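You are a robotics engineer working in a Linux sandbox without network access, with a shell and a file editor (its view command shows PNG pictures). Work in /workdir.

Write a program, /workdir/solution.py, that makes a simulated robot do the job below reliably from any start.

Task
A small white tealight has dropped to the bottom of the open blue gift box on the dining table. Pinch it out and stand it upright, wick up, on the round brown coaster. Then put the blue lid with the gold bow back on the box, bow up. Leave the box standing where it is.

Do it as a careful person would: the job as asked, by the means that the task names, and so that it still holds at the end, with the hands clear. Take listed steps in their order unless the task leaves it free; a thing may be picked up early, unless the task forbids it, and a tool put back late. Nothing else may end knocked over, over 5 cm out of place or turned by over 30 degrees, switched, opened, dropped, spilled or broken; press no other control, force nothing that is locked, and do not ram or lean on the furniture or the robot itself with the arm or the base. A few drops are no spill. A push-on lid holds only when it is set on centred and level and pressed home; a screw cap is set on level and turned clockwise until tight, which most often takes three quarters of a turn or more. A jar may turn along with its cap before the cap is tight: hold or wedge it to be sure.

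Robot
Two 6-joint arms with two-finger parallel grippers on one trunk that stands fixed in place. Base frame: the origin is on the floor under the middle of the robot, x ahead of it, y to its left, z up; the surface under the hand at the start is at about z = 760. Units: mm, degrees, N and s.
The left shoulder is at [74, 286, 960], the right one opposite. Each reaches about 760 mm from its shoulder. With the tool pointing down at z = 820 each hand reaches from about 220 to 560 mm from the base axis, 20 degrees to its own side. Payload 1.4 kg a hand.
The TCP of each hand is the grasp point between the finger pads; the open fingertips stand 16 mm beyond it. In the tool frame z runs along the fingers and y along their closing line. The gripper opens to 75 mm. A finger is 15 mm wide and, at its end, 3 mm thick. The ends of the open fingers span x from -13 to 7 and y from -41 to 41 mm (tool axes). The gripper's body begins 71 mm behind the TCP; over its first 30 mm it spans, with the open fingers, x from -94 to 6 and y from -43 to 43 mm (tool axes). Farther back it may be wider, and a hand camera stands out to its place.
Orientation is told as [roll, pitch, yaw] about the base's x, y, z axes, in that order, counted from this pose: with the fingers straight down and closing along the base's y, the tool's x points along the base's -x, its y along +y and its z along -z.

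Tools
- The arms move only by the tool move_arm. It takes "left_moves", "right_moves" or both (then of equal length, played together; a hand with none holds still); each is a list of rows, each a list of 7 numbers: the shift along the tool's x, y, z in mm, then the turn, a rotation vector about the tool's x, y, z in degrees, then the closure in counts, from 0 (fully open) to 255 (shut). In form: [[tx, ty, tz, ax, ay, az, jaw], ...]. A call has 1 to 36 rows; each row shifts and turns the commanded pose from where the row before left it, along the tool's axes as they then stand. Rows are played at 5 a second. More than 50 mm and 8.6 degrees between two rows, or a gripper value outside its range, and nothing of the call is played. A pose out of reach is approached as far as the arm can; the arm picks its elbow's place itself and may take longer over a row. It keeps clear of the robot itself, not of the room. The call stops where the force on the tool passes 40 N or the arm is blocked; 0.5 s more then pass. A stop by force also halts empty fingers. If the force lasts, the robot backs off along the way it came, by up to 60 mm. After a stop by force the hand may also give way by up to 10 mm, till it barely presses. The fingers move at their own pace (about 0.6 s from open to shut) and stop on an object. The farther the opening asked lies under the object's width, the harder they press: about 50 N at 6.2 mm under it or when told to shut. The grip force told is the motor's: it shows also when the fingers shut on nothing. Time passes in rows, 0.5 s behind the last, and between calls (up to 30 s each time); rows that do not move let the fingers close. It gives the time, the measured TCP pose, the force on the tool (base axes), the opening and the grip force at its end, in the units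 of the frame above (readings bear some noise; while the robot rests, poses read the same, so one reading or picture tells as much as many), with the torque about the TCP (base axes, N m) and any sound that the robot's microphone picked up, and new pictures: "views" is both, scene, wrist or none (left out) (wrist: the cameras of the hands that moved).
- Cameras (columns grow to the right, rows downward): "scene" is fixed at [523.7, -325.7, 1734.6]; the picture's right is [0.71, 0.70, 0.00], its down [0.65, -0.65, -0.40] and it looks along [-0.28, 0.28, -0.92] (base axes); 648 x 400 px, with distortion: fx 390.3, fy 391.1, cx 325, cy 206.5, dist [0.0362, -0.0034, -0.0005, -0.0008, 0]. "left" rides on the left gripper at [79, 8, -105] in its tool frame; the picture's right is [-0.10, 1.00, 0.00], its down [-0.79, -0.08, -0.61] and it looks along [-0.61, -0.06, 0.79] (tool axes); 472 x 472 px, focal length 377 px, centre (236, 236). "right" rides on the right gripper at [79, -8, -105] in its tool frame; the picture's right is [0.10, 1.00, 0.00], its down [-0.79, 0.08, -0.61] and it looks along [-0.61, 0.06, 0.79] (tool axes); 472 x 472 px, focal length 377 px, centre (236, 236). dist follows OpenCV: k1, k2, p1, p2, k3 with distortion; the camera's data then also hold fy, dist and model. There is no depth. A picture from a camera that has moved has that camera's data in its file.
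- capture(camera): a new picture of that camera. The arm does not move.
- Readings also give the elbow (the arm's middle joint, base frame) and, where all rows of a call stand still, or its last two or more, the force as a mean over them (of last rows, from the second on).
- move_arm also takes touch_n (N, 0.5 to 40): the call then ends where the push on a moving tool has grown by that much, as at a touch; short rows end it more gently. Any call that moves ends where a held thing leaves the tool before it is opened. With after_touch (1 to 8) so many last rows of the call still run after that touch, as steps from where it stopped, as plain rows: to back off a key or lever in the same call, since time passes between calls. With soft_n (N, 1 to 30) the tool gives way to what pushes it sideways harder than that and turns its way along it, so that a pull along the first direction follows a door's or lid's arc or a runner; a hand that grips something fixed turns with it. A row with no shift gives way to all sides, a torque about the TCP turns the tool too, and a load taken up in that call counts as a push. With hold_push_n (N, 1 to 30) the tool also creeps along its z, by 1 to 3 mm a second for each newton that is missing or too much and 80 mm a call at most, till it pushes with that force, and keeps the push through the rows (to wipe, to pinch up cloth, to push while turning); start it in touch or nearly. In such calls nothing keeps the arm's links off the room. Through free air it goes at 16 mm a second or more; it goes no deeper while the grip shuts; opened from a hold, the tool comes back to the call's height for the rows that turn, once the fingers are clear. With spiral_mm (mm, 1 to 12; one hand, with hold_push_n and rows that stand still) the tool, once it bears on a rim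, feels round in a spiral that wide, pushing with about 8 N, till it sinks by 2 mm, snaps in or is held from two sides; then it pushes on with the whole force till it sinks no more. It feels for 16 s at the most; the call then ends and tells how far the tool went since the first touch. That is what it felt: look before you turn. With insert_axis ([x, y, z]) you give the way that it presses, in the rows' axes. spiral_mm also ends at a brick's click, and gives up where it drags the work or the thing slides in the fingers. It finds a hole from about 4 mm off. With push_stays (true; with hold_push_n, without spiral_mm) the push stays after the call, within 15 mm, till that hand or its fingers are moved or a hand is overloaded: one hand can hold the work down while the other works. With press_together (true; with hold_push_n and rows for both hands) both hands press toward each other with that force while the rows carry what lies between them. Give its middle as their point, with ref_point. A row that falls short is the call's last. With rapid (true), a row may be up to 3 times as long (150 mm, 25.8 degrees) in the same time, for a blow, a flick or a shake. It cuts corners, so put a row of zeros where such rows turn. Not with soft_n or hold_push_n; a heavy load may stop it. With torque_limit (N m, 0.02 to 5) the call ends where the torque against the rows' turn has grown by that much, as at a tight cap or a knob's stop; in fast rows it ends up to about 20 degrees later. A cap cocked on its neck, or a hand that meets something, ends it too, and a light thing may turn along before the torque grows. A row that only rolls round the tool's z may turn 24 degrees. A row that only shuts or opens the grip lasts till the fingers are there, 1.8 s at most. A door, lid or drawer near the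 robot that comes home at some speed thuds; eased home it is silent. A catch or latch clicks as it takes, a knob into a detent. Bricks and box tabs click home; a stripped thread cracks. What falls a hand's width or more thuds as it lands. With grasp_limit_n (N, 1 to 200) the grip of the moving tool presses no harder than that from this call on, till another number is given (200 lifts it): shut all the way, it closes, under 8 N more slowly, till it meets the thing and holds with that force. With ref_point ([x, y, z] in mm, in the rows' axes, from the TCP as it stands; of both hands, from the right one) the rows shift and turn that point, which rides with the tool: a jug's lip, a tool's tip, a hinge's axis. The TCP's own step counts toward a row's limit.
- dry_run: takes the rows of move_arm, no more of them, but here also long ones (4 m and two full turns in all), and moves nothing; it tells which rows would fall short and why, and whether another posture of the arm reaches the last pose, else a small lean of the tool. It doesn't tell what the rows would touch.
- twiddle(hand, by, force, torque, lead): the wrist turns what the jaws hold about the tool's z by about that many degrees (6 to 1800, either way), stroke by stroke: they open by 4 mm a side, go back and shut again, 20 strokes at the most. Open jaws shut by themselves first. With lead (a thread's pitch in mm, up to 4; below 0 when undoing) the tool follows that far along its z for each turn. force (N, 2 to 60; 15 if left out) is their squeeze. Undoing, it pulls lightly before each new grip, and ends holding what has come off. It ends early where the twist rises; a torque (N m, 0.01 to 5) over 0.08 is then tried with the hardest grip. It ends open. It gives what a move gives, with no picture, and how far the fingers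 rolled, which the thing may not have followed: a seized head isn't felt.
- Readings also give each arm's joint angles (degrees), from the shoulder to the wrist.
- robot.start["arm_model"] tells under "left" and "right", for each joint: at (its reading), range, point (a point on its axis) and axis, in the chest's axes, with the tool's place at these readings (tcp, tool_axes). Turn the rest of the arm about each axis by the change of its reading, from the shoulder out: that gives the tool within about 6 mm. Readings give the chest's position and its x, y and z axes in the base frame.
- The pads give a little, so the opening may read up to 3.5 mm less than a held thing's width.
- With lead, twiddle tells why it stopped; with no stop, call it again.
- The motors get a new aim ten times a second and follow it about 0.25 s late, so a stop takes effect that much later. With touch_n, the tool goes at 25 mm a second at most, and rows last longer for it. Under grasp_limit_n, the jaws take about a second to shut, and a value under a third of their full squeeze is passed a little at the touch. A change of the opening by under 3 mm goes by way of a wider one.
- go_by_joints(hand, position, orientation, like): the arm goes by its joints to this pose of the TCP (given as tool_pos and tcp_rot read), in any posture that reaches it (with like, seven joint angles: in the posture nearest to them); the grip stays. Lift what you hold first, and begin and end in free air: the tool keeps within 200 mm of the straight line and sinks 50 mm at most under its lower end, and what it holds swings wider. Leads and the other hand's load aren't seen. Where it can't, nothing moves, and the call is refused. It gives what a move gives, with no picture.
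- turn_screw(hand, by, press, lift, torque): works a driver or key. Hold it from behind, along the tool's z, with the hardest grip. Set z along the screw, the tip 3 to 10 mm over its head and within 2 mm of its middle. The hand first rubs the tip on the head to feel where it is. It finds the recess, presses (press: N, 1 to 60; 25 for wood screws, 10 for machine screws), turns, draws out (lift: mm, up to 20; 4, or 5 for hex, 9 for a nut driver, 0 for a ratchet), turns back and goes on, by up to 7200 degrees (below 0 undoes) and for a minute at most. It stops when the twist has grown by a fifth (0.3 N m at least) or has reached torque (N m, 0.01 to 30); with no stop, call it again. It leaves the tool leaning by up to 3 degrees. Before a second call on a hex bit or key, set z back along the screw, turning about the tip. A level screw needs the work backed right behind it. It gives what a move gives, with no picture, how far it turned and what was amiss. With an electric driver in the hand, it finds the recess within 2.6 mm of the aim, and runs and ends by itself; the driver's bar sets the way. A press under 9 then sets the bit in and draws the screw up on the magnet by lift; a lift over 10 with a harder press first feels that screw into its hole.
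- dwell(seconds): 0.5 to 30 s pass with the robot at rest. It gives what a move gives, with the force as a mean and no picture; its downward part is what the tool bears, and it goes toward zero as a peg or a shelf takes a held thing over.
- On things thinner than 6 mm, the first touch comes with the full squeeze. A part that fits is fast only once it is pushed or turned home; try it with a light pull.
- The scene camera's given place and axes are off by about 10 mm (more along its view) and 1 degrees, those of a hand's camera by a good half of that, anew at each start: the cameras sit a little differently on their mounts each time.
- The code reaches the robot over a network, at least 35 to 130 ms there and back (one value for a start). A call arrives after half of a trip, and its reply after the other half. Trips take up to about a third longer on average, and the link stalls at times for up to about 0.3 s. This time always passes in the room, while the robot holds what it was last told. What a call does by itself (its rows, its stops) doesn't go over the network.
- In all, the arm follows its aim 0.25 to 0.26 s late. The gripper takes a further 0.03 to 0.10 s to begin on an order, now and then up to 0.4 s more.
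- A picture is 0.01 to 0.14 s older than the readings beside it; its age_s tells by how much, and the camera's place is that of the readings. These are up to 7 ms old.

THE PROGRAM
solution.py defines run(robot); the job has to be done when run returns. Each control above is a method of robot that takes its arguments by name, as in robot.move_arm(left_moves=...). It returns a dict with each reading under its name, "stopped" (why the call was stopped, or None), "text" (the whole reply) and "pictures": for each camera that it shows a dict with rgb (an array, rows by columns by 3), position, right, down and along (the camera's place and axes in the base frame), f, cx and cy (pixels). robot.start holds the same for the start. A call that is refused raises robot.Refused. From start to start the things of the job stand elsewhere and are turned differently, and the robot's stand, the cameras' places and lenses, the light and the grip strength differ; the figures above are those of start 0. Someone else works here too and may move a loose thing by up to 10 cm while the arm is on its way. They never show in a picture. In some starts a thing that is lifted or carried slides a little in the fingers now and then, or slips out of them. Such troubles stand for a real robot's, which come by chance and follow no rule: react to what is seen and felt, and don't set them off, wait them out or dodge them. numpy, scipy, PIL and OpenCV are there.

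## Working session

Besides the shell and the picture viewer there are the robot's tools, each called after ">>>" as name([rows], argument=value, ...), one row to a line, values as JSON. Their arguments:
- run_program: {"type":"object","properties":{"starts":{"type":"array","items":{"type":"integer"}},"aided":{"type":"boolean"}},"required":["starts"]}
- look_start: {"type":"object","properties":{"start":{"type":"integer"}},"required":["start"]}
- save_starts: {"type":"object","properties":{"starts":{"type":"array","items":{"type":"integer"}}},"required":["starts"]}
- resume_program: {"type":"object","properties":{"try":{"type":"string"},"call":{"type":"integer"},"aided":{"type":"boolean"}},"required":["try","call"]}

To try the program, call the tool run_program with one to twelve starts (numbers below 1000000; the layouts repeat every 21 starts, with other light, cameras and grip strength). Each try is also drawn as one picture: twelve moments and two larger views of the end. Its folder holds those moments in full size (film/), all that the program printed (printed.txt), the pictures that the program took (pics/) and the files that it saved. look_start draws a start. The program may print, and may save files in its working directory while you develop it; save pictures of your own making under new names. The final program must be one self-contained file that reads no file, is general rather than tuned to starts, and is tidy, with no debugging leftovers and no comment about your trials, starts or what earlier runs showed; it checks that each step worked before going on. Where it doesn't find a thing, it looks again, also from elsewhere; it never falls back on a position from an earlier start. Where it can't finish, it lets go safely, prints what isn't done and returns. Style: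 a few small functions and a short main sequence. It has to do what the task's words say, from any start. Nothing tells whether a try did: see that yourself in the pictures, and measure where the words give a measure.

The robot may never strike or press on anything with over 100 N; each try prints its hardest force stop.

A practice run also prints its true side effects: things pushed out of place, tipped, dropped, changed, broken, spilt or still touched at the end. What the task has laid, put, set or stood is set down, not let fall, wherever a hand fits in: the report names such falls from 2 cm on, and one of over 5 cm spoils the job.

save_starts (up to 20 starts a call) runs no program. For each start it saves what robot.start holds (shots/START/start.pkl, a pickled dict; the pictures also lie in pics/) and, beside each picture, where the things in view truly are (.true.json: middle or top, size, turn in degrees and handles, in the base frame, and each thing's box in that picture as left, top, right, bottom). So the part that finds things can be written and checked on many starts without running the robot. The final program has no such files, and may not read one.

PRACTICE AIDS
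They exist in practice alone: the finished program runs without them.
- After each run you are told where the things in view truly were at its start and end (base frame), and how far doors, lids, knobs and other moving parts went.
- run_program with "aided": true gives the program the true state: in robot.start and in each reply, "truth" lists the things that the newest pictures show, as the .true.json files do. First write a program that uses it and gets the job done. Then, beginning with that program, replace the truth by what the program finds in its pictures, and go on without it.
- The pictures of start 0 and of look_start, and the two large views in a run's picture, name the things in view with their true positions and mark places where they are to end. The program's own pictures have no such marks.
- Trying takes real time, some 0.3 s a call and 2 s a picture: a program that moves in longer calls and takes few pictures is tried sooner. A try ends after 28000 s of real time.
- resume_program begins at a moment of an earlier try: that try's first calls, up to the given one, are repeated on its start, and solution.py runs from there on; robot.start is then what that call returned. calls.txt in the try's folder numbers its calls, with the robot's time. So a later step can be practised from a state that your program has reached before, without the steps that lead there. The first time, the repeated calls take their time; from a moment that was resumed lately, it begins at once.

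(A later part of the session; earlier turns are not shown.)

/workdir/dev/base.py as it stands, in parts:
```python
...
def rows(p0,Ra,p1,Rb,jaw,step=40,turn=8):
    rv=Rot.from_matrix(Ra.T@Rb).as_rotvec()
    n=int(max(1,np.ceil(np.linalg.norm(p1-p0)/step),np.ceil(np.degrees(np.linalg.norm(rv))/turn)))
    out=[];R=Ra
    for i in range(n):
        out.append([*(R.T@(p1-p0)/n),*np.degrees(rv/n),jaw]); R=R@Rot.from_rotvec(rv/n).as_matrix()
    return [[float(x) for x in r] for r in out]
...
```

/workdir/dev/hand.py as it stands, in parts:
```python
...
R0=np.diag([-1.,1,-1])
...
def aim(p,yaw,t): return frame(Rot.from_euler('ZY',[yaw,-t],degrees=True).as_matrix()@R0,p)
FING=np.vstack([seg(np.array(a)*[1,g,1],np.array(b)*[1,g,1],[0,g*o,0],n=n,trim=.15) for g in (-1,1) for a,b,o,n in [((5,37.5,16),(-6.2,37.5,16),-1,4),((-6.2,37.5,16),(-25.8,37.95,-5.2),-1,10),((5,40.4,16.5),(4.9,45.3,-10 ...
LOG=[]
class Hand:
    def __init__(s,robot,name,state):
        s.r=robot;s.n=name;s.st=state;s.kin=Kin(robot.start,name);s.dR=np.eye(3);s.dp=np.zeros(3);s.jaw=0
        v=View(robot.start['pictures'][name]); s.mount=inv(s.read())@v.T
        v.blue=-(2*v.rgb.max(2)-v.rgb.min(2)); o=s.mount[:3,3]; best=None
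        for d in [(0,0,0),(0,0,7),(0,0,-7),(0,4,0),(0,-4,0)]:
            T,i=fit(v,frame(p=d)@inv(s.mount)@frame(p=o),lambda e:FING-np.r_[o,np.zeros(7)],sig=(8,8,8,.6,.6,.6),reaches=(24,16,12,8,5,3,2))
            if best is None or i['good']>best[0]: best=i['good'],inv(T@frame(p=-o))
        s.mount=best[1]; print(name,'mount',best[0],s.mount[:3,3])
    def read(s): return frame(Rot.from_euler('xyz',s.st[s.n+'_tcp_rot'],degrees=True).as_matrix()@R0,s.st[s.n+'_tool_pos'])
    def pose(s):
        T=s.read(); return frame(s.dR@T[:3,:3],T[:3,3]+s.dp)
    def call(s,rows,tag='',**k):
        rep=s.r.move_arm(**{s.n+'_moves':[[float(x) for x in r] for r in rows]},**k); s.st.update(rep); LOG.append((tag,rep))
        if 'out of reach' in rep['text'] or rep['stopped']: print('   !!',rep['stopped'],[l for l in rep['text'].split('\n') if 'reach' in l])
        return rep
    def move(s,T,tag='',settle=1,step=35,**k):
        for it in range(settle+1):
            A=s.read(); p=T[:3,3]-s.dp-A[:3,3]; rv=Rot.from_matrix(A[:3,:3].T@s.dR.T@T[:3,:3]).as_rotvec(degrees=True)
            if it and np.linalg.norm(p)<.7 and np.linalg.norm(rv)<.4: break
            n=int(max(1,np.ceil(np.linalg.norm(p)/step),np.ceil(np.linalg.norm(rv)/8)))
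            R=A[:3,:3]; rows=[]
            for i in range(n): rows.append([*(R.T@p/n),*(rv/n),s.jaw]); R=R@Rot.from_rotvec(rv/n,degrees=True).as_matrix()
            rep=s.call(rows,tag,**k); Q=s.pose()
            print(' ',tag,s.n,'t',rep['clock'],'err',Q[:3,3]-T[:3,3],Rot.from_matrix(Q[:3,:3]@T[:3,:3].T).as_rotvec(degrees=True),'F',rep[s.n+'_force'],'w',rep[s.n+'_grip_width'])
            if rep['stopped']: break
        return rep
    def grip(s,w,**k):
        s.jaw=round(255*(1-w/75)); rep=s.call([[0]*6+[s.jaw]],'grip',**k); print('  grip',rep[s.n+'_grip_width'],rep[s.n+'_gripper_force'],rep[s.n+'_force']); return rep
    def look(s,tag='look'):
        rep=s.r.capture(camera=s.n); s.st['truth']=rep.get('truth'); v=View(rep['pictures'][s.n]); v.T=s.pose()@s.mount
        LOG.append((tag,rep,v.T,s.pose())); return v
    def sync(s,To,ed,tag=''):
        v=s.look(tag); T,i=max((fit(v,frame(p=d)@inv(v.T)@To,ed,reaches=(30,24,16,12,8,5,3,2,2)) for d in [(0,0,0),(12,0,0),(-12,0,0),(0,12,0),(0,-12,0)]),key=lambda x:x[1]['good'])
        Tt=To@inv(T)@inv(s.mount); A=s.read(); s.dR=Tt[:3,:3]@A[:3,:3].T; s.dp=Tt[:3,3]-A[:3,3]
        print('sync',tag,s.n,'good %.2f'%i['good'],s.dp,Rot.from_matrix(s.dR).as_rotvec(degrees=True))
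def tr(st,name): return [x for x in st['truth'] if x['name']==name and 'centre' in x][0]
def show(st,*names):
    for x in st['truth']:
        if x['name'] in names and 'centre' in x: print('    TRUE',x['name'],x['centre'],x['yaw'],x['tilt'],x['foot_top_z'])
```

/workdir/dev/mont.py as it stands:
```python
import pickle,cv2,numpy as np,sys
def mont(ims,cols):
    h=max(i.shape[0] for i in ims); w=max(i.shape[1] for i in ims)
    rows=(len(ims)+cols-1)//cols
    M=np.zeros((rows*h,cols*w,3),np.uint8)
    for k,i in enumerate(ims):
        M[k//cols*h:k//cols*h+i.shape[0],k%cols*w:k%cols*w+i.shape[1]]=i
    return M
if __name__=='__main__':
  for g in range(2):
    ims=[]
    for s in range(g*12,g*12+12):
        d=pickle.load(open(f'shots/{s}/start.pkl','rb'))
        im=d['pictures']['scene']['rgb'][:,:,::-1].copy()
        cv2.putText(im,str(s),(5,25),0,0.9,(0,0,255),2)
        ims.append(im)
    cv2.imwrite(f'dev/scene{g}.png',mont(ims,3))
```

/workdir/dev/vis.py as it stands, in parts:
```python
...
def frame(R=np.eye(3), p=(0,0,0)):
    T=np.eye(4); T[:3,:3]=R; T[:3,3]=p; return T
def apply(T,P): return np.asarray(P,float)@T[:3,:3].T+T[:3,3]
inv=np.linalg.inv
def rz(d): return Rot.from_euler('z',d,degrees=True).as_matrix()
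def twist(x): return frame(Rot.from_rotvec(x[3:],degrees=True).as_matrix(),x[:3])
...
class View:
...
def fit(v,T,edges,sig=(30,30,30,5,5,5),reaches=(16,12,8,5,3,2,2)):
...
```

View /workdir/dev/w1.png

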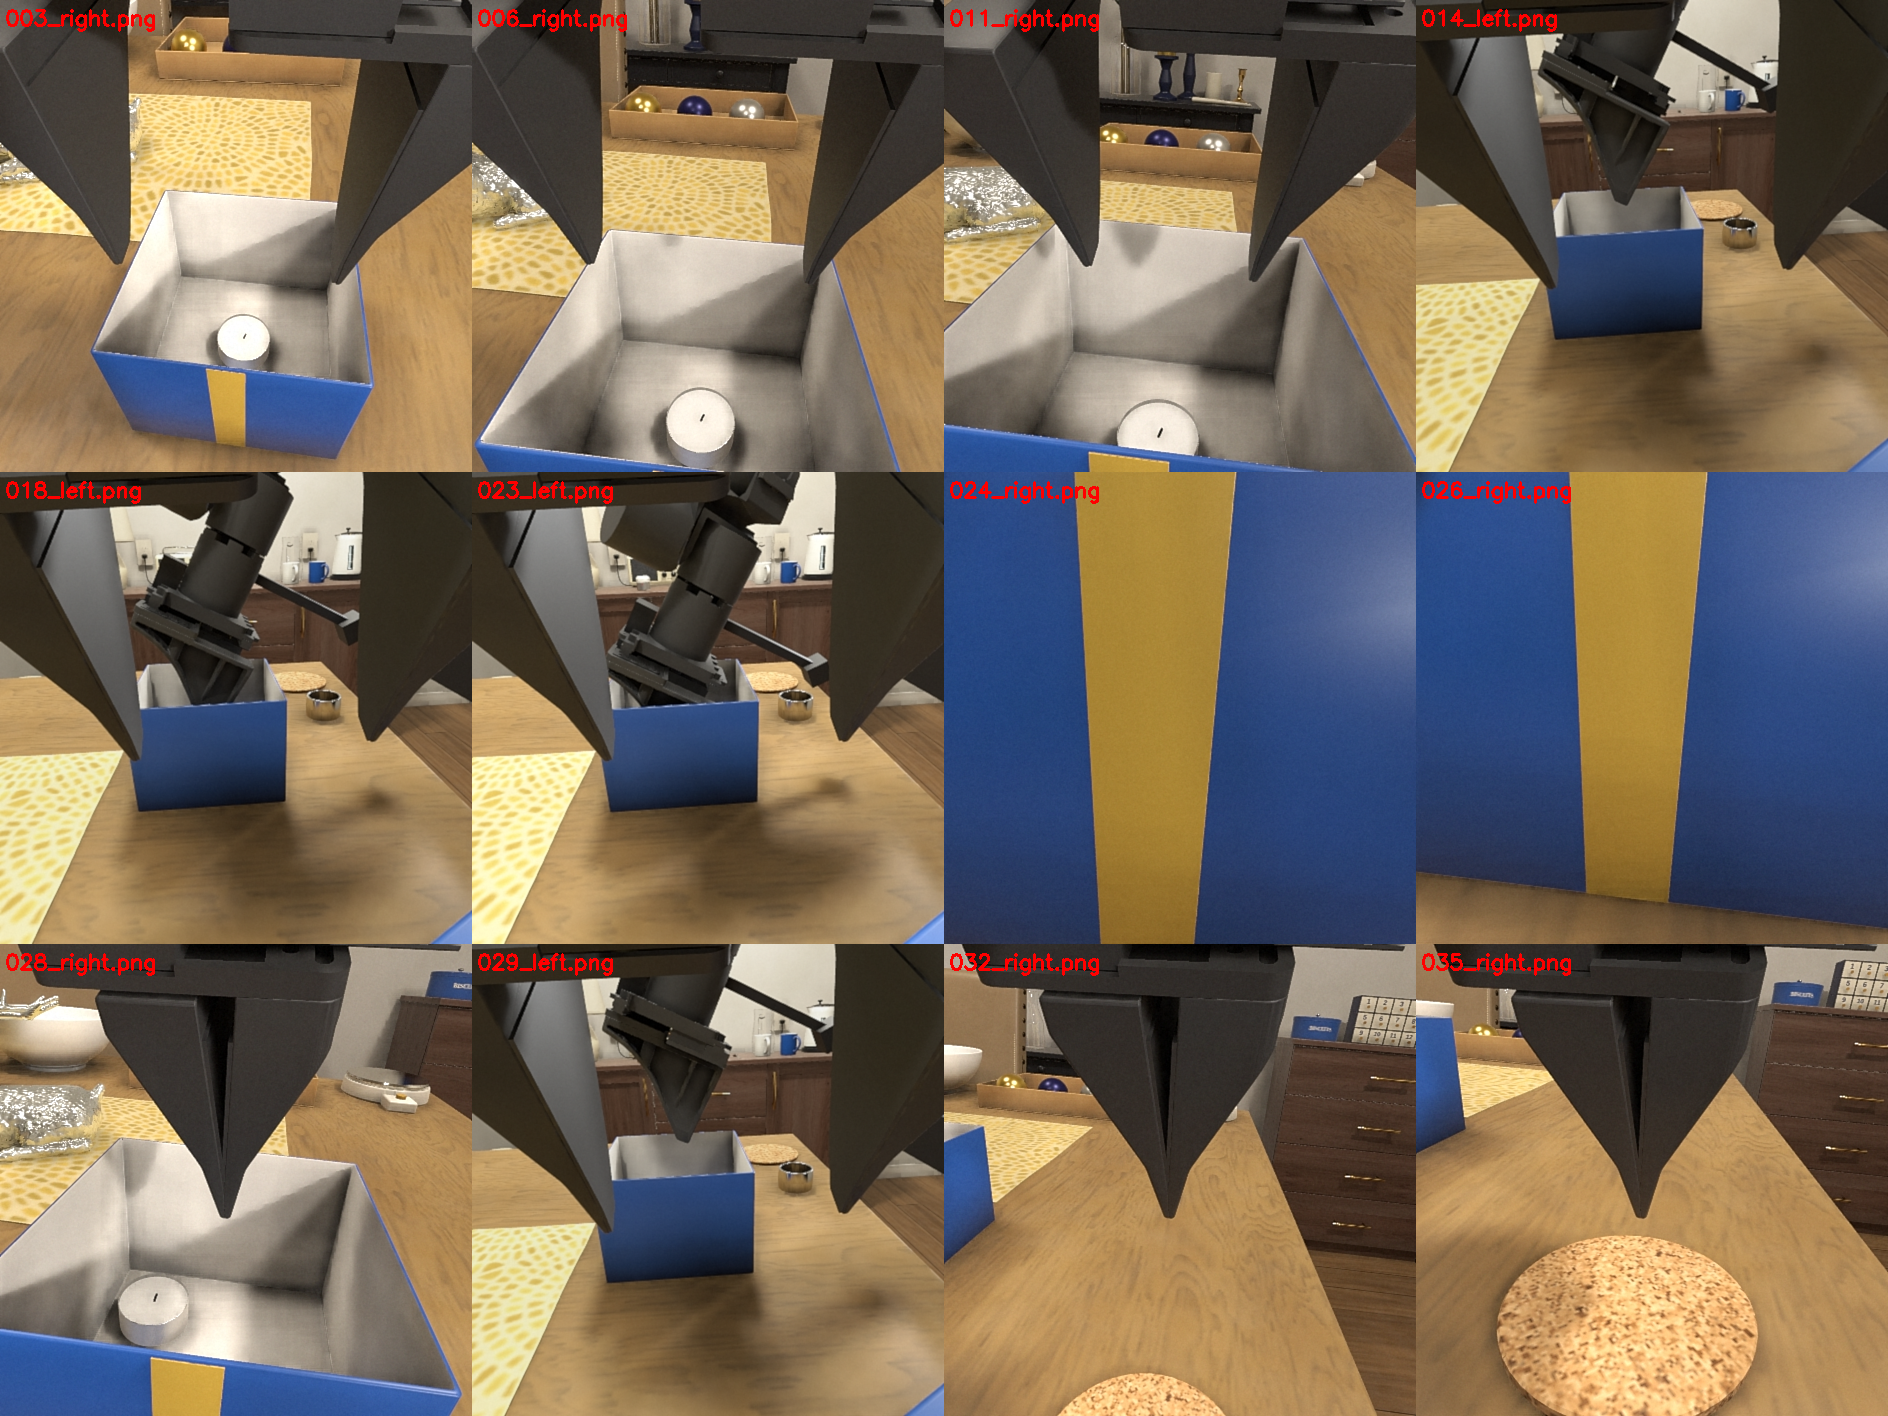

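View /workdir/dev/w.png

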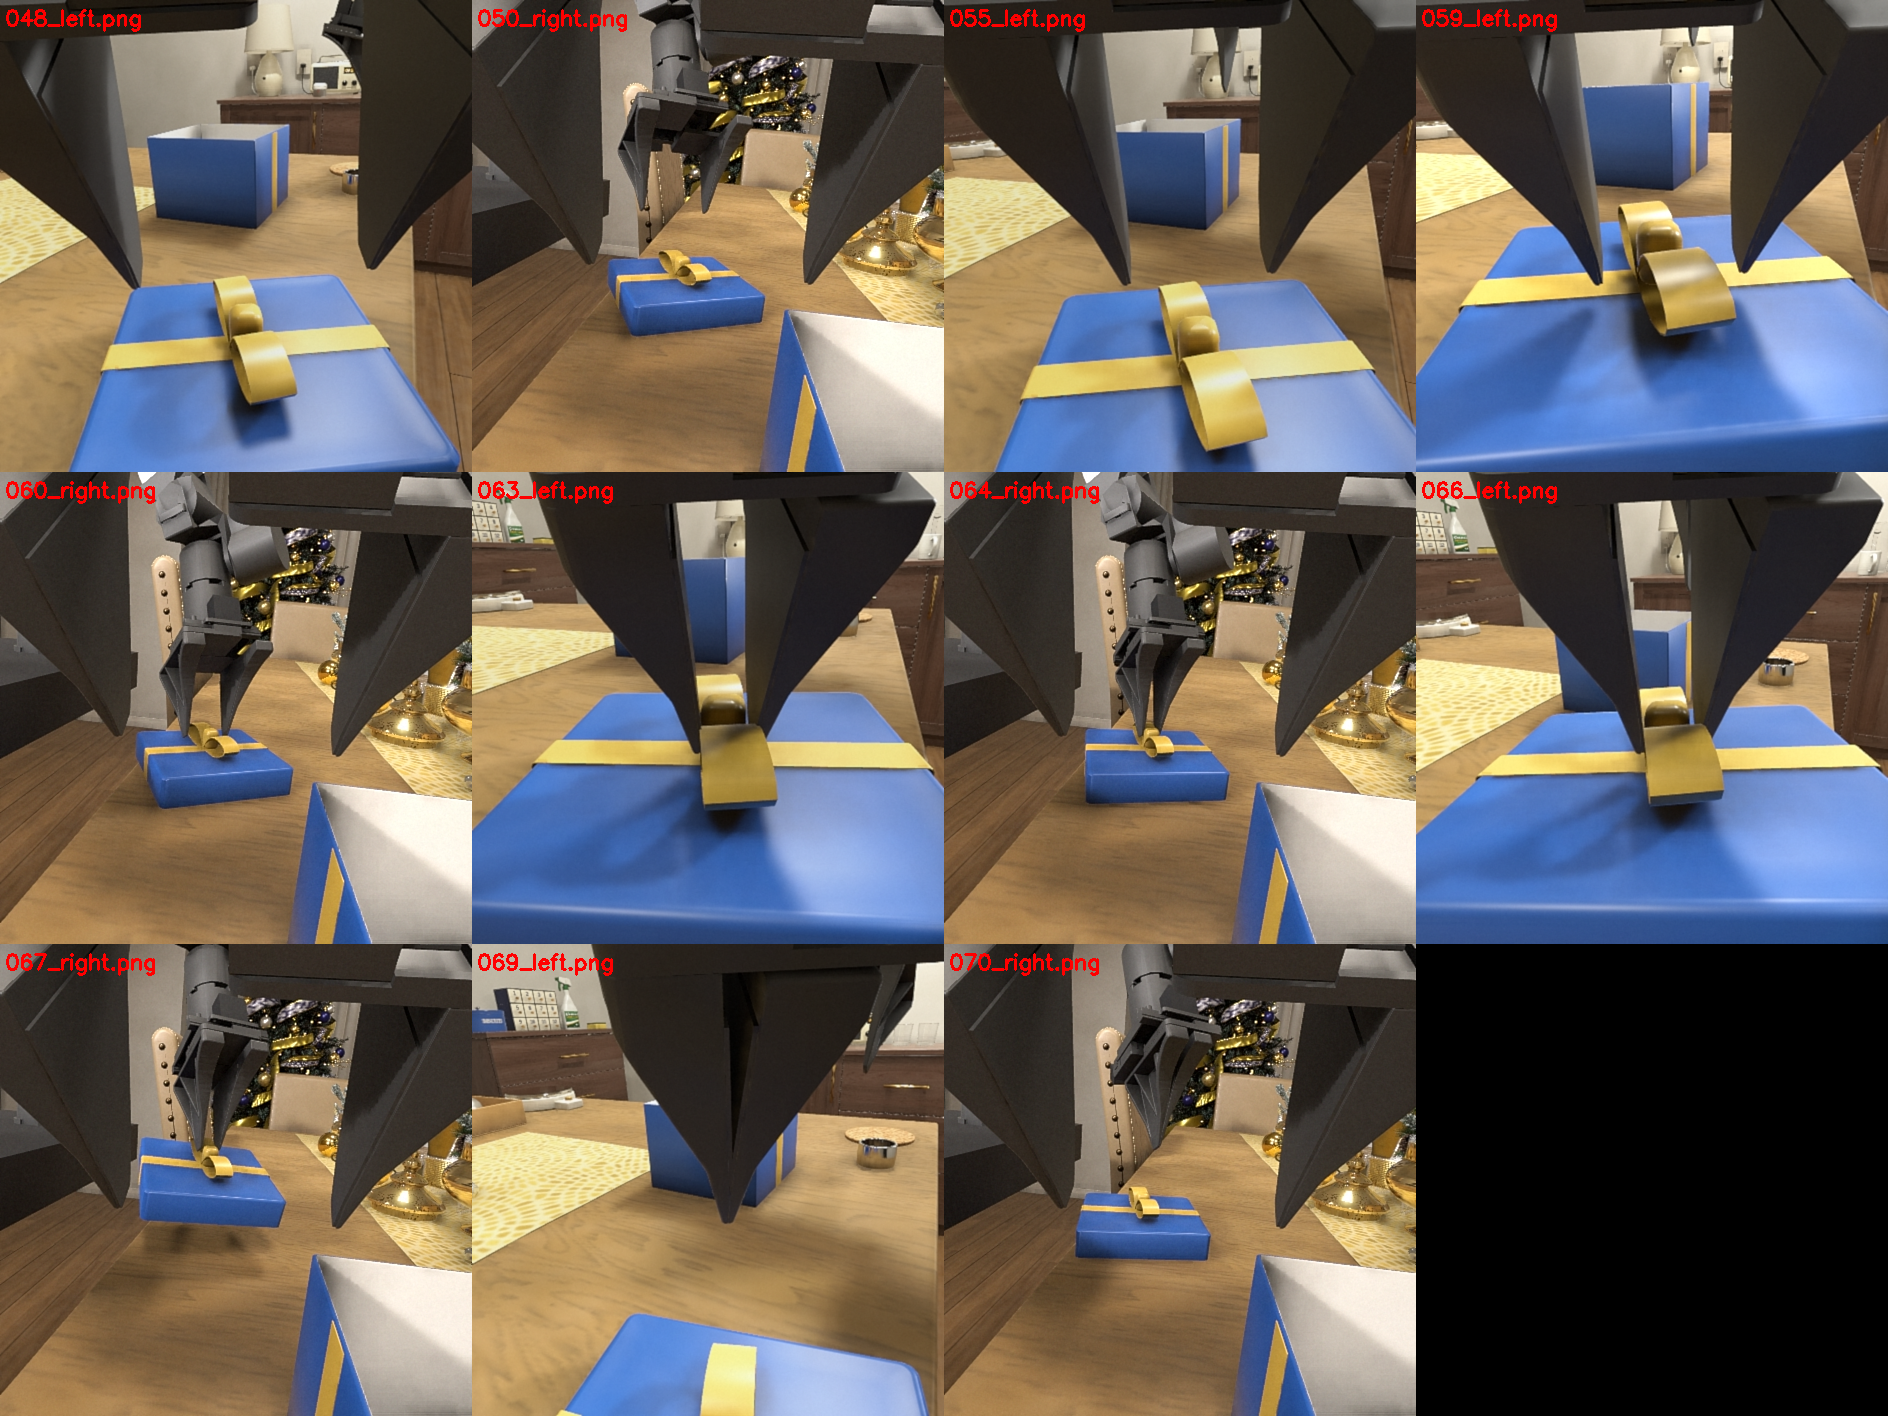

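```bash
cd /workdir; cat > dev/t5.py <<'E'
import sys,glob,json; sys.path.insert(0,'dev')
from mont import *
exec(open('dev/vis.py').read()); exec(open('dev/kin.py').read()); exec(open('dev/hand.py').read())
L=pickle.load(open('runs/004_start0/log.pkl','rb'))
looks=[x for x in L if len(x)==4]
def calib(v,mount):
    v.blue=-(2*v.rgb.max(2)-v.rgb.min(2)); o=mount[:3,3]; best=None
    for d in [(0,0,0),(0,0,7),(0,0,-7),(0,4,0),(0,-4,0)]:
        T,i=fit(v,frame(p=d)@inv(mount)@frame(p=o),lambda e:FING-np.r_[o,np.zeros(7)],sig=(8,8,8,.6,.6,.6),reaches=(24,16,12,8,5,3,2))
        if best is None or i['good']>best[0]: best=i['good'],inv(T@frame(p=-o))
    return best
st=pickle.load(open('shots/0/start.pkl','rb'))
nom=inv(frame(Rot.from_euler('xyz',st['left_tcp_rot'],degrees=True).as_matrix()@R0,st['left_tool_pos']))@View(st['pictures']['left']).T
Tl=frame(rz(117),[334,157,760])
for k,(tag,rep,T,P) in enumerate(looks):
    c=list(rep['pictures'])[0]
    if c=='left':
        g,m=calib(View(rep['pictures'][c]),nom); print(k,c,g,m[:3,3],apply(inv(m),[0,0,16]))
        if g>.95: M=m
for k,(tag,rep,T,P) in enumerate(looks):
    c=list(rep['pictures'])[0]
    if c=='left' and k>14:
        v=View(rep['pictures'][c]); best=None
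        for dy in (0,-5,-10):
          for tl in (0,10,20):
            To=Tl@frame(rz(dy)) if k<24 else P@inv(looks[22][3])@Tl@twist(np.array([0,0,0,0,tl,dy]))
            T1,i=fit(v,inv(T)@To,lid_edges,reaches=(30,24,16,12,8,5,3,2,2))
            if best is None or i['good']>best[0]: best=i['good'],T1
        X=frame(rz(180))@inv(best[1])@inv(M); print(k,best[0],'TCP in lid',X[:3,3],'tip',apply(X,[0,0,16]),Rot.from_matrix(X[:3,:3]@R0).as_euler('ZYX',degrees=True))
E
python3 dev/t5.py; python3 - <<'E'
import sys; sys.path.insert(0,'/workdir/dev')
from mont import *
ims=[]
for f,(x,y) in [('023_left',(130,190)),('060_right',(210,100)),('064_right',(210,100)),('067_right',(210,150))]:
    im=cv2.imread(f'/workdir/runs/004_start0/pics/{f}.png')[y:y+200,x:x+220]
    im=((im/255.)**0.6*255).astype(np.uint8)
    ims.append(cv2.resize(im,None,fx=4,fy=4,interpolation=cv2.INTER_CUBIC)[::-1,::-1])
cv2.imwrite('/workdir/dev/w.png',mont(ims,2))
E
```

```text
3 left 0.515625 [  77.2   10.4 -102.8] [ -2.6 -12.9 141.5]
4 left 0.515625 [  79.    10.  -105.4] [ -1.8 -13.4 144.6]
5 left 0.5 [  79.     9.9 -105.6] [ -1.8 -13.5 144.7]
9 left 0.5 [  78.5   10.2 -104.8] [ -2.  -13.4 143.7]
15 left 1.0 [ 69.1  11.9 -90.7] [ -6.1 -10.  127.2]
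16 left 0.984375 [ 69.1  12.2 -90.8] [ -6.1 -10.  127.2]
18 left 0.5079365079365079 [ 71.2  -1.5 -92.9] [  8.1 -11.6 129.4]
19 left 0.53125 [ 73.6   0.3 -95.6] [  7.2 -12.1 132.9]
21 left 0.078125 [  75.1    4.2 -106.4] [  2.7 -15.5 142.8]
23 left 0.21875 [  87.8   11.9 -104.8] [ -3.6  -3.6 149.7]
25 left 0.125 [  87.4    3.4 -109.5] [  5.5  -7.7 152.7]
15 0.9404761904761905 TCP in lid [-66.7   2.3 160.2] tip [-63.4   1.8 144.5] [ -0.6 -11.8  -1.7]
16 0.9508196721311475 TCP in lid [-47.2   0.2 109.3] tip [-39.3   0.1  95.4] [  0.5 -29.6  -0.9]
18 0.9444444444444444 TCP in lid [-17.2   0.4  95.3] tip [-9.1  0.3 81.5] [  0.7 -30.3  -0.5]
19 0.7962962962962963 TCP in lid [-17.9  -2.6  54.4] tip [-9.9 -2.7 40.5] [  0.6 -30.1  -0.7]
21 0.8679245283018868 TCP in lid [-16.5  -2.3  54.6] tip [-8.5 -1.2 40.8] [  9.9 -30.4  -1. ]
23 0.12 TCP in lid [ -6.1  -6.6 116.2] tip [  1.6  -6.8 102.2] [ -0.3 -28.9  -0.6]
25 0.06666666666666667 TCP in lid [311.4 -82.3  36.4] tip [299.8 -76.6  27. ] [161.3 -53.8  -6.1]
```

View /workdir/dev/w.png

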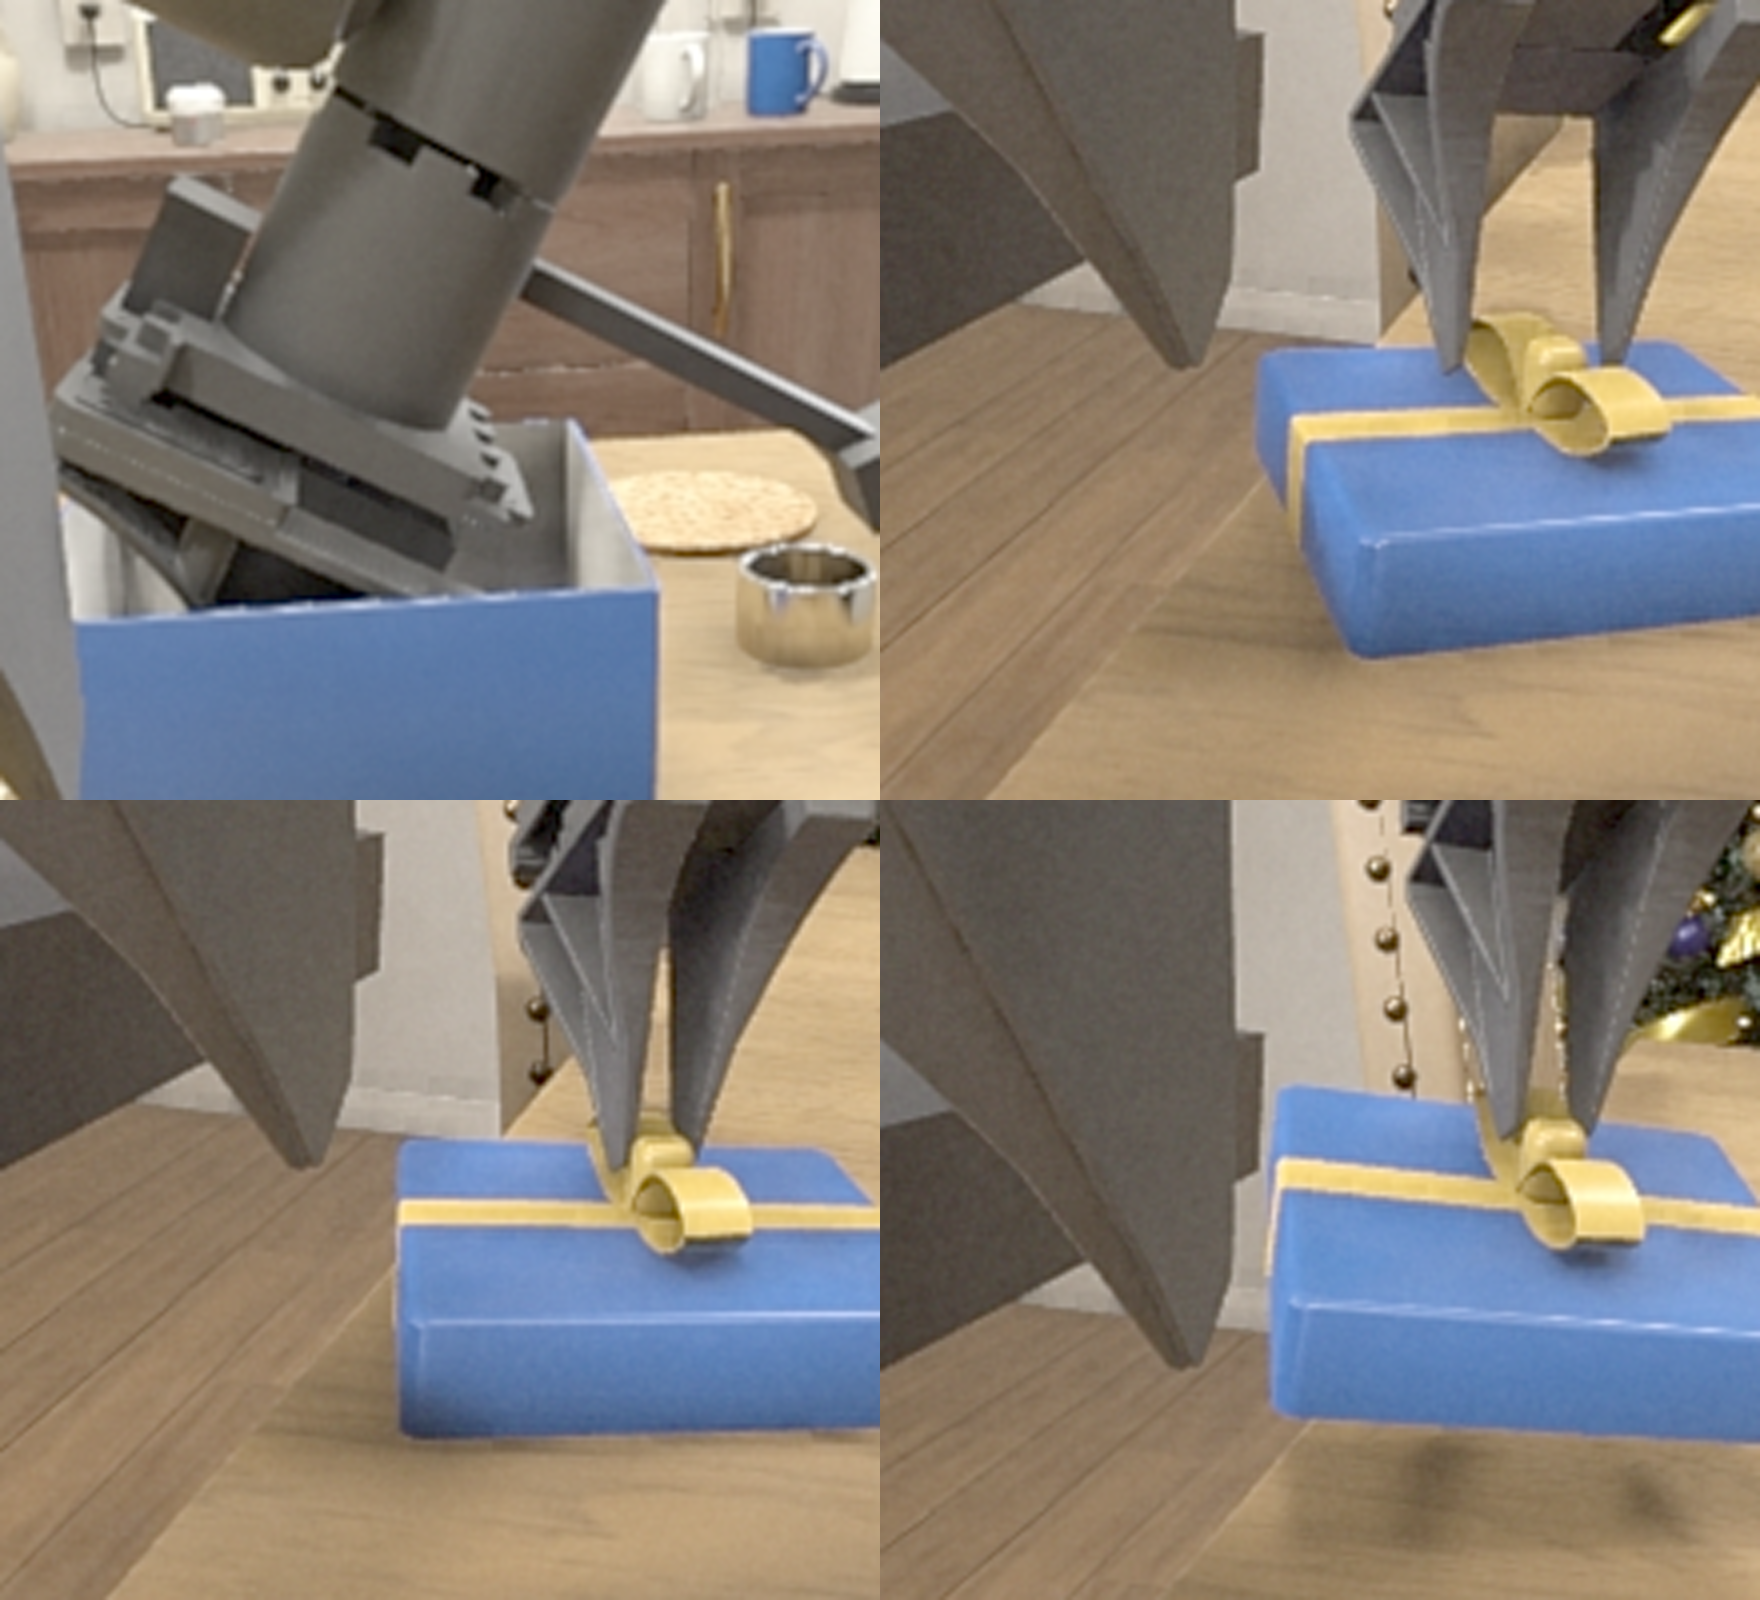

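```bash
cd /workdir; python3 - <<'E'
s=open('dev/hand.py').read()
a=s.index("        v=View(robot.start['pictures'][name])"); b=s.index("    def read(s)")
s=s[:a]+'''        v=View(robot.start['pictures'][name]); s.nom=s.mount=inv(s.read())@v.T; s.q=0; s.calib(v); s.cmd=s.read(); s.trace=[]
    def calib(s,v):
        old=v.blue; v.blue=-(2*v.rgb.max(2)-v.rgb.min(2)); o=s.nom[:3,3]
        for d in [(0,0,0),(0,0,7),(0,0,-7),(0,0,-14),(0,0,14),(0,5,0),(0,-5,0),(5,0,0),(-5,0,0)]:
            if s.q>.95: break
            T,i=fit(v,frame(p=d)@inv(s.nom)@frame(p=o),lambda e:FING-np.r_[o,np.zeros(7)],sig=(8,8,8,.6,.6,.6),reaches=(20,16,12,8,5,3,2))
            if i['good']>s.q: s.q,s.mount=i['good'],inv(T@frame(p=-o)); print(s.n,'mount',s.q,s.mount[:3,3])
        v.blue=old
'''+s[b:]
a=s.index("    def move(s"); b=s.index("    def grip(s")
s=s[:a]+'''    def send(s,C,tag='',step=35,extra=0,**k):
        A=s.cmd; p=C[:3,3]-A[:3,3]; rv=Rot.from_matrix(A[:3,:3].T@C[:3,:3]).as_rotvec(degrees=True)
        n=int(max(1,np.ceil(np.linalg.norm(p)/step),np.ceil(np.linalg.norm(rv)/8)))
        R=A[:3,:3]; rows=[]
        for i in range(n): rows.append([*(R.T@p/n),*(rv/n),s.jaw]); R=R@Rot.from_rotvec(rv/n,degrees=True).as_matrix()
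        rep=s.call(rows+[[0]*6+[s.jaw]]*extra,tag,**k); s.cmd=s.read() if rep['stopped'] or 'out of reach' in rep['text'] else C
        s.trace.append((tag,s.cmd,s.read(),rep['clock'],rep[s.n+'_force']))
        return rep
    def move(s,T,tag='',settle=1,**k):
        G=frame(s.dR.T@T[:3,:3],T[:3,3]-s.dp); C=G
        for it in range(settle+1):
            rep=s.send(C,tag,**k); Q=s.read(); e=Q[:3,3]-G[:3,3]
            print(' ',tag,s.n,'t',rep['clock'],'err',e,Rot.from_matrix(Q[:3,:3]@G[:3,:3].T).as_rotvec(degrees=True),'F',rep[s.n+'_force'],'w',rep[s.n+'_grip_width'])
            if rep['stopped'] or np.linalg.norm(e)<.8: break
            C=frame(G[:3,:3]@Q[:3,:3].T@C[:3,:3],C[:3,3]-e)
        return rep
'''+s[b:]
s=s.replace("v=View(rep['pictures'][s.n]); v.T=s.pose()@s.mount","v=View(rep['pictures'][s.n])\n        if s.jaw==0: s.calib(v)\n        v.T=s.pose()@s.mount")
open('dev/hand.py','w').write(s)
E
cat > dev/e2.py <<'E'
def run(robot):
  st=dict(robot.start); L,R=Hand(robot,'left',st),Hand(robot,'right',st); out=[]
  try:
    b=np.array([*tr(st,'gift box')['centre'][:2],0]); Tb=frame(p=b+[0,0,760]); c=np.array([*tr(st,'coaster')['centre'][:2],0])
    H,O=(R,L) if b[1]<50 else (L,R)
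    O.move(aim([300,330*O.kin.side,960],0,15),'park',0)
    H.move(aim(b+[-60,0,920],0,15),'look',0); H.sync(Tb,box_edges)
    rng=np.random.default_rng(0); G=aim(b+[-60,0,920],0,30)
    for i in range(60):
        a=[1,3,8][i%3]; C=frame(Rot.from_rotvec(rng.normal(size=3)*a*.2,degrees=True).as_matrix()@H.cmd[:3,:3] if i%10 else G[:3,:3],(H.cmd[:3,3]+rng.normal(size=3)*a if i%10 else G[:3,3]))
        H.send(C,'rand')
        if i%5==0:
            for j in range(2): H.send(C,'wait',extra=2)
        if 10<i<30: H.sync(Tb,box_edges)
    H.move(aim(b+[-20,0,905],0,20),'look',0); H.sync(Tb,box_edges)
    H.jaw=round(255*(1-52/75))
    H.move(aim(b+[-4,0,880],0,28),'pre',1)
    H.move(aim(b+[-4,0,830],0,28),'down',1,touch_n=15)
    H.move(aim(b+[-4,0,784],0,28),'down',1,touch_n=15); H.look(); show(st,'tealight','gift box')
    H.grip(0)
    H.move(aim(b+[-4,0,900],0,28),'up',0); H.look(); show(st,'tealight','gift box')
    if st[H.n+'_grip_width']>20:
        H.move(aim(c+[-4,0,900],0,28),'over',0); H.look()
        H.move(aim(c+[-4,0,820],0,28),'over',1); H.look(); show(st,'tealight')
        H.move(aim(c+[-4,0,780],0,28),'set',0,touch_n=8); H.look(); show(st,'tealight')
        H.grip(55); H.look(); show(st,'tealight')
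        H.move(aim(c+[-4,0,900],0,28),'up',0); H.look(); show(st,'tealight','coaster')
        for t,w,z,x0,pushes in [(28,50,784,-4,[(0,30),(0,-30),(25,0),(-30,0)]),(28,0,797,0,[(0,45),(0,-45),(-35,0),(45,0)]),(10,50,786,-30,[(0,30),(0,-30),(0,0),(-65,0)]),(0,0,797,-40,[(0,50),(0,-50),(-10,0),(-70,0)]),(38,0,797,5,[(-15,0),(45,0)])]:
            H.jaw=round(255*(1-w/75)); print('CONFIG',t,w,z)
            H.move(aim(b+[x0,0,890],0,max(t,15)),'in',0); H.move(aim(b+[x0,0,850],0,t),'in',0); H.move(aim(b+[x0,0,z],0,t),'in',1,touch_n=12)
            for d in pushes:
                H.move(aim(b+[*d,z],0,t),'push',0,touch_n=15); P=H.pose(); H.look(); x=tr(st,'gift box'); nb=np.array([*x['centre'][:2],0])
                print('   PROBE',d,'tcp-box',P[:3,3]-nb,'box moved',nb-b,x['yaw'],x['tilt']); b=nb
                H.move(aim(b+[x0,0,z],0,t),'back',0)
            H.move(aim(b+[x0,0,850],0,t),'out',0); H.move(aim(b+[x0,0,890],0,max(t,15)),'out',0)
  finally: pickle.dump((L.trace,R.trace),open('trace.pkl','wb')); pickle.dump(LOG,open('log.pkl','wb'))
E
cat dev/vis.py dev/kin.py dev/hand.py dev/e2.py > solution.py
```

```text
(no output)
```

>>> run_program(starts=[8,7], aided=true)

```text
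start 8: the program ran to its end; ended at 213 s after 213 calls; force stops 0; side effects: none; picture: runs/005_start8/film.png
truly, at the start (base frame, mm): tealight middle [470.0, -133.0, 772.0], turned -90.0 degrees; coaster top [418.0, -371.0, 766.0], turned -49.0 degrees; box lid middle [407.0, 178.0, 786.0], turned 169.0 degrees; gift box middle [470.0, -133.0, 808.0], turned -90.0 degrees; napkin ring middle [320.0, -253.0, 774.0], turned -90.0 degrees; coaster middle [418.0, -371.0, 763.0], turned -49.0 degrees
truly, at the end (base frame, mm): tealight middle [420.0, -366.0, 774.0], turned -90.0 degrees; coaster top [418.0, -371.0, 766.0], turned -49.0 degrees; box lid middle [407.0, 178.0, 786.0], turned 169.0 degrees; gift box middle [490.0, -145.0, 808.0], turned -91.0 degrees; coaster middle [418.0, -371.0, 763.0], turned -49.0 degrees; deer figurine middle [715.0, 176.0, 845.0], turned 118.0 degrees
w 0.0
  in right t 182.1 err [3.2 0.1 4.5] [ 0.2 -0.9 -0. ] F [1.0, 0.5, 2.4] w 0.0
  in right t 182.9 err [ 0.2 -0.3 -0.8] [-0.2 -0.2 -0. ] F [-2.4, -1.2, 2.1] w 0.0
  push right t 186.2 err [-0.6 -2.6  2.1] [ 0.1 -0.3 -0. ] F [-7.9, -3.6, 0.5] w 0.0
   PROBE (0, 50) tcp-box [-32.6  33.4 799.1] box moved [32. 14.  0.] -90.0 0
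  back right t 187.3 err [-5.1 -1.  -5.7] [-0.6  1.2 -0.1] F [0.5, 0.5, -0.6] w 0.0
  push right t 190.5 err [-0.4  3.9  7.1] [ 0.4 -1.1  0.4] F [-7.9, -0.4, -0.1] w 0.0
   PROBE (0, -50) tcp-box [-15.4 -36.1 804.1] box moved [ 15. -10.   0.] -90.0 0
  back right t 191.6 err [ 2.  -2.9 -1.3] [-0.3 -0.5 -0.1] F [4.7, 1.8, -0.5] w 0.0
   !! stopped in row 1 (right hand): the force on the tool changed by as much as was asked; the commanded pose now lies on the row's line, as far along as the tool got []
  push right t 193.2 err [-12.9   0.7   4.8] [-0.1 -1.2 -0.2] F [5.4, 1.8, 1.2] w 0.0
   PROBE (-10, 0) tcp-box [-23.9   0.7 801.8] box moved [1. 0. 0.] -89.0 0
  back right t 194.2 err [-2.  -3.4 -4. ] [-0.3  0.4 -0.1] F [8.1, 2.7, -0.6] w 0.0
  push right t 196.0 err [-2.2 -3.8 -4.9] [-0.4  0.7 -0. ] F [6.0, 2.1, -1.3] w 0.0
   PROBE (-70, 0) tcp-box [-57.2  -3.8 792.1] box moved [-15.   0.   0.] -90.0 0
  back right t 196.9 err [-1.  -0.8  5.6] [ 0.1 -0.7 -0.1] F [-7.8, -1.8, 1.7] w 0.0
  out right t 198.0 err [-6.3 -3.1 -9.3] [-0.7  1.5 -0.1] F [0.8, 0.7, -2.3] w 0.0
  out right t 199.0 err [-1.6 -2.8 -3.4] [-0.1  1.3 -0.1] F [8.0, 2.8, 0.6] w 0.0
CONFIG 38 0 797
  in right t 200.2 err [-3.  -1.5 -4.3] [-0.2  1.7 -0.4] F [1.8, 0.7, 0.8] w 0.0
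  in right t 201.2 err [-0.4 -0.6  6.4] [ 0.3  0.4 -0.3] F [1.1, -0.1, 2.4] w 0.0
  in right t 204.0 err [-0.4 -1.4  4.6] [ 0.2  0.4 -0.3] F [1.7, 0.8, 2.6] w 0.0
  in right t 204.8 err [-1.5 -0.  -1.5] [ 0.2 -0.2  0. ] F [-0.5, -1.4, 1.8] w 0.0
  push right t 206.3 err [-2.8 -2.9 -5.5] [-0.2  1.  -0.1] F [-0.2, -1.3, -0.2] w 0.0
   PROBE (-15, 0) tcp-box [ -9.8  -1.9 791.5] box moved [-8. -1.  0.] -91.0 0
  back right t 207.2 err [-2.4  0.5  4.7] [ 0.3 -0.3 -0.3] F [-5.5, -1.3, 1.0] w 0.0
  push right t 209.4 err [-3.9 -0.5  3.3] [ 0.2 -0.1 -0.5] F [-7.4, -2.2, 1.4] w 0.0
   PROBE (45, 0) tcp-box [ 41.1  -0.5 800.3] box moved [0. 0. 0.] -91.0 0
  back right t 210.6 err [-4.1 -2.4 -4.8] [-0.3  1.4 -0. ] F [5.1, 1.3, -2.9] w 0.0
  out right t 211.6 err [-5.  -2.  -5.9] [-0.2  1.3  0. ] F [-0.7, -1.3, -2.1] w 0.0
  out right t 212.7 err [-4.4 -2.4 -7.2] [-0.2  1.3 -0.1] F [-1.4, -1.4, -2.8] w 0.0

start 7: the program ran to its end; ended at 97 s after 118 calls; force stops 0; side effects: none; picture: runs/005_start7/film.png
truly, at the start (base frame, mm): tealight middle [470.0, 151.0, 772.0], turned -90.0 degrees; coaster top [404.0, -117.0, 766.0], turned 112.0 degrees; box lid middle [329.0, 377.0, 786.0], turned 39.0 degrees; gift box middle [470.0, 151.0, 808.0], turned -90.0 degrees; napkin ring middle [320.0, 31.0, 774.0], turned -90.0 degrees; coaster middle [404.0, -117.0, 763.0], turned 112.0 degrees
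truly, at the end (base frame, mm): tealight middle [504.0, 124.0, 772.0], turned -99.0 degrees; coaster top [404.0, -117.0, 766.0], turned 112.0 degrees; box lid middle [329.0, 377.0, 786.0], turned 39.0 degrees; gift box middle [470.0, 151.0, 808.0], turned -90.0 degrees; napkin ring middle [320.0, 31.0, 774.0], turned -90.0 degrees; deer figurine middle [715.0, 176.0, 845.0], turned 118.0 degrees; coaster middle [404.0, -117.0, 763.0], turned 112.0 degrees; small snowy fir tree middle [735.0, 324.0, 950.0], turned -115.0 degrees; footed jar middle [740.0, 360.0, 829.0], turned -90.0 degrees; jar lid middle [642.0, 450.0, 816.0], turned -10.0 degrees
left mount 0.984375 [  76.1    1.8 -100.7]
right mount 1.0 [ 73.8  -7.9 -95.3]
  park right t 2.6 err [0.8 0.  1. ] [-0.3  0.4 -0.3] F [3.9, -0.5, 2.5] w 74.9
  look left t 4.5 err [-5.   2.5  1.3] [-0.1  0.5 -0.2] F [-6.0, 2.7, -1.9] w 74.9
sync  left good 0.76 [-0.8 -0.2  0.3] [-0.5 -0.5 -0.9]
sync  left good 0.88 [-1.2 -0.5  0.4] [-0.1 -0.3 -0.9]
sync  left good 0.86 [-1.3 -0.1  0.3] [-0.2 -0.4 -1. ]
sync  left good 0.81 [-0.8  0.5  0.5] [-0.3 -0.2 -0.9]
sync  left good 0.86 [-1.   0.3 -0.1] [-0.3 -0.3 -0.8]
sync  left good 0.87 [-0.9  0.4  0.3] [-0.4 -0.3 -0.9]
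sync  left good 0.84 [-1.3 -0.3  0.4] [-0.3 -0.2 -1. ]
sync  left good 0.84 [-1.1 -0.6  0. ] [-0.3 -0.1 -1.1]
sync  left good 0.83 [-1.4 -1.   0.1] [-0.3 -0.1 -1.1]
sync  left good 0.87 [-0.3  0.3 -0.1] [-0.4 -0.1 -0.9]
sync  left good 0.83 [-1.4 -1.5  0.2] [-0.1 -0.3 -1. ]
sync  left good 0.88 [-1.6 -1.2  0.4] [-0.2 -0.3 -1.1]
sync  left good 0.82 [-1.5 -1.5  0.1] [-0.1 -0.3 -1.1]
sync  left good 0.88 [-0.8  0.6  0.4] [-0.4 -0.2 -1.1]
sync  left good 0.81 [-0.8  0.4  0.4] [-0.3 -0.3 -0.9]
sync  left good 0.87 [-1.4 -1.   0.4] [-0.4 -0.2 -1.4]
sync  left good 0.85 [-1.5 -0.8  0.5] [-0.3 -0.2 -1.2]
sync  left good 0.85 [-1.3 -1.1  0.3] [-0.2 -0.5 -1.1]
sync  left good 0.85 [-1.3 -0.9  0.8] [-0.3 -0.3 -1.3]
sync  left good 0.84 [-1.1  0.   0.3] [-0.3 -0.4 -1.1]
  look left t 85.5 err [-1.1  0.6  1.6] [ 0.1 -0.5  0.4] F [-7.8, 2.2, -2.4] w 74.9
sync  left good 0.81 [-1.4 -1.1  0.4] [-0.3 -0.7 -1. ]
  pre left t 86.5 err [-1.8 -0.9 -3.1] [-0.   0.7  0.2] F [5.7, -1.2, -0.5] w 52.0
  pre left t 87.2 err [-0.   0.3 -1. ] [-0.   0.1 -0.1] F [3.5, -1.8, -0.4] w 52.0
  down left t 89.9 err [-0.1 -0.3  3. ] [-0.2 -0.1 -0.2] F [-1.9, 0.6, 1.7] w 52.0
  down left t 90.9 err [1.  0.3 0.1] [-0.1 -0.3  0.1] F [3.1, -1.5, 1.5] w 52.0
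  down left t 93.2 err [ 1.7 -0.5  6. ] [-0.1 -0.4  0.1] F [0.9, -1.0, 1.6] w 52.0
  down left t 94.0 err [ 0.4 -0.  -0.5] [-0.1 -0.1  0.1] F [-1.5, 0.0, 1.0] w 52.0
    TRUE tealight [504.0, 124.0, 772.0] -99.0 0 [764.0, 781.0]
    TRUE gift box [470.0, 151.0, 808.0] -90.0 0 [760.0, 857.0]
  grip 0.0 39.8 [-1.1, -0.2, 2.2]
  up left t 96.6 err [-2.4  0.3 -8.3] [ 0.3  0.6 -0.1] F [0.3, 0.6, -3.0] w 0.0
    TRUE tealight [504.0, 124.0, 772.0] -99.0 0 [764.0, 781.0]
    TRUE gift box [470.0, 151.0, 808.0] -90.0 0 [760.0, 857.0]
```

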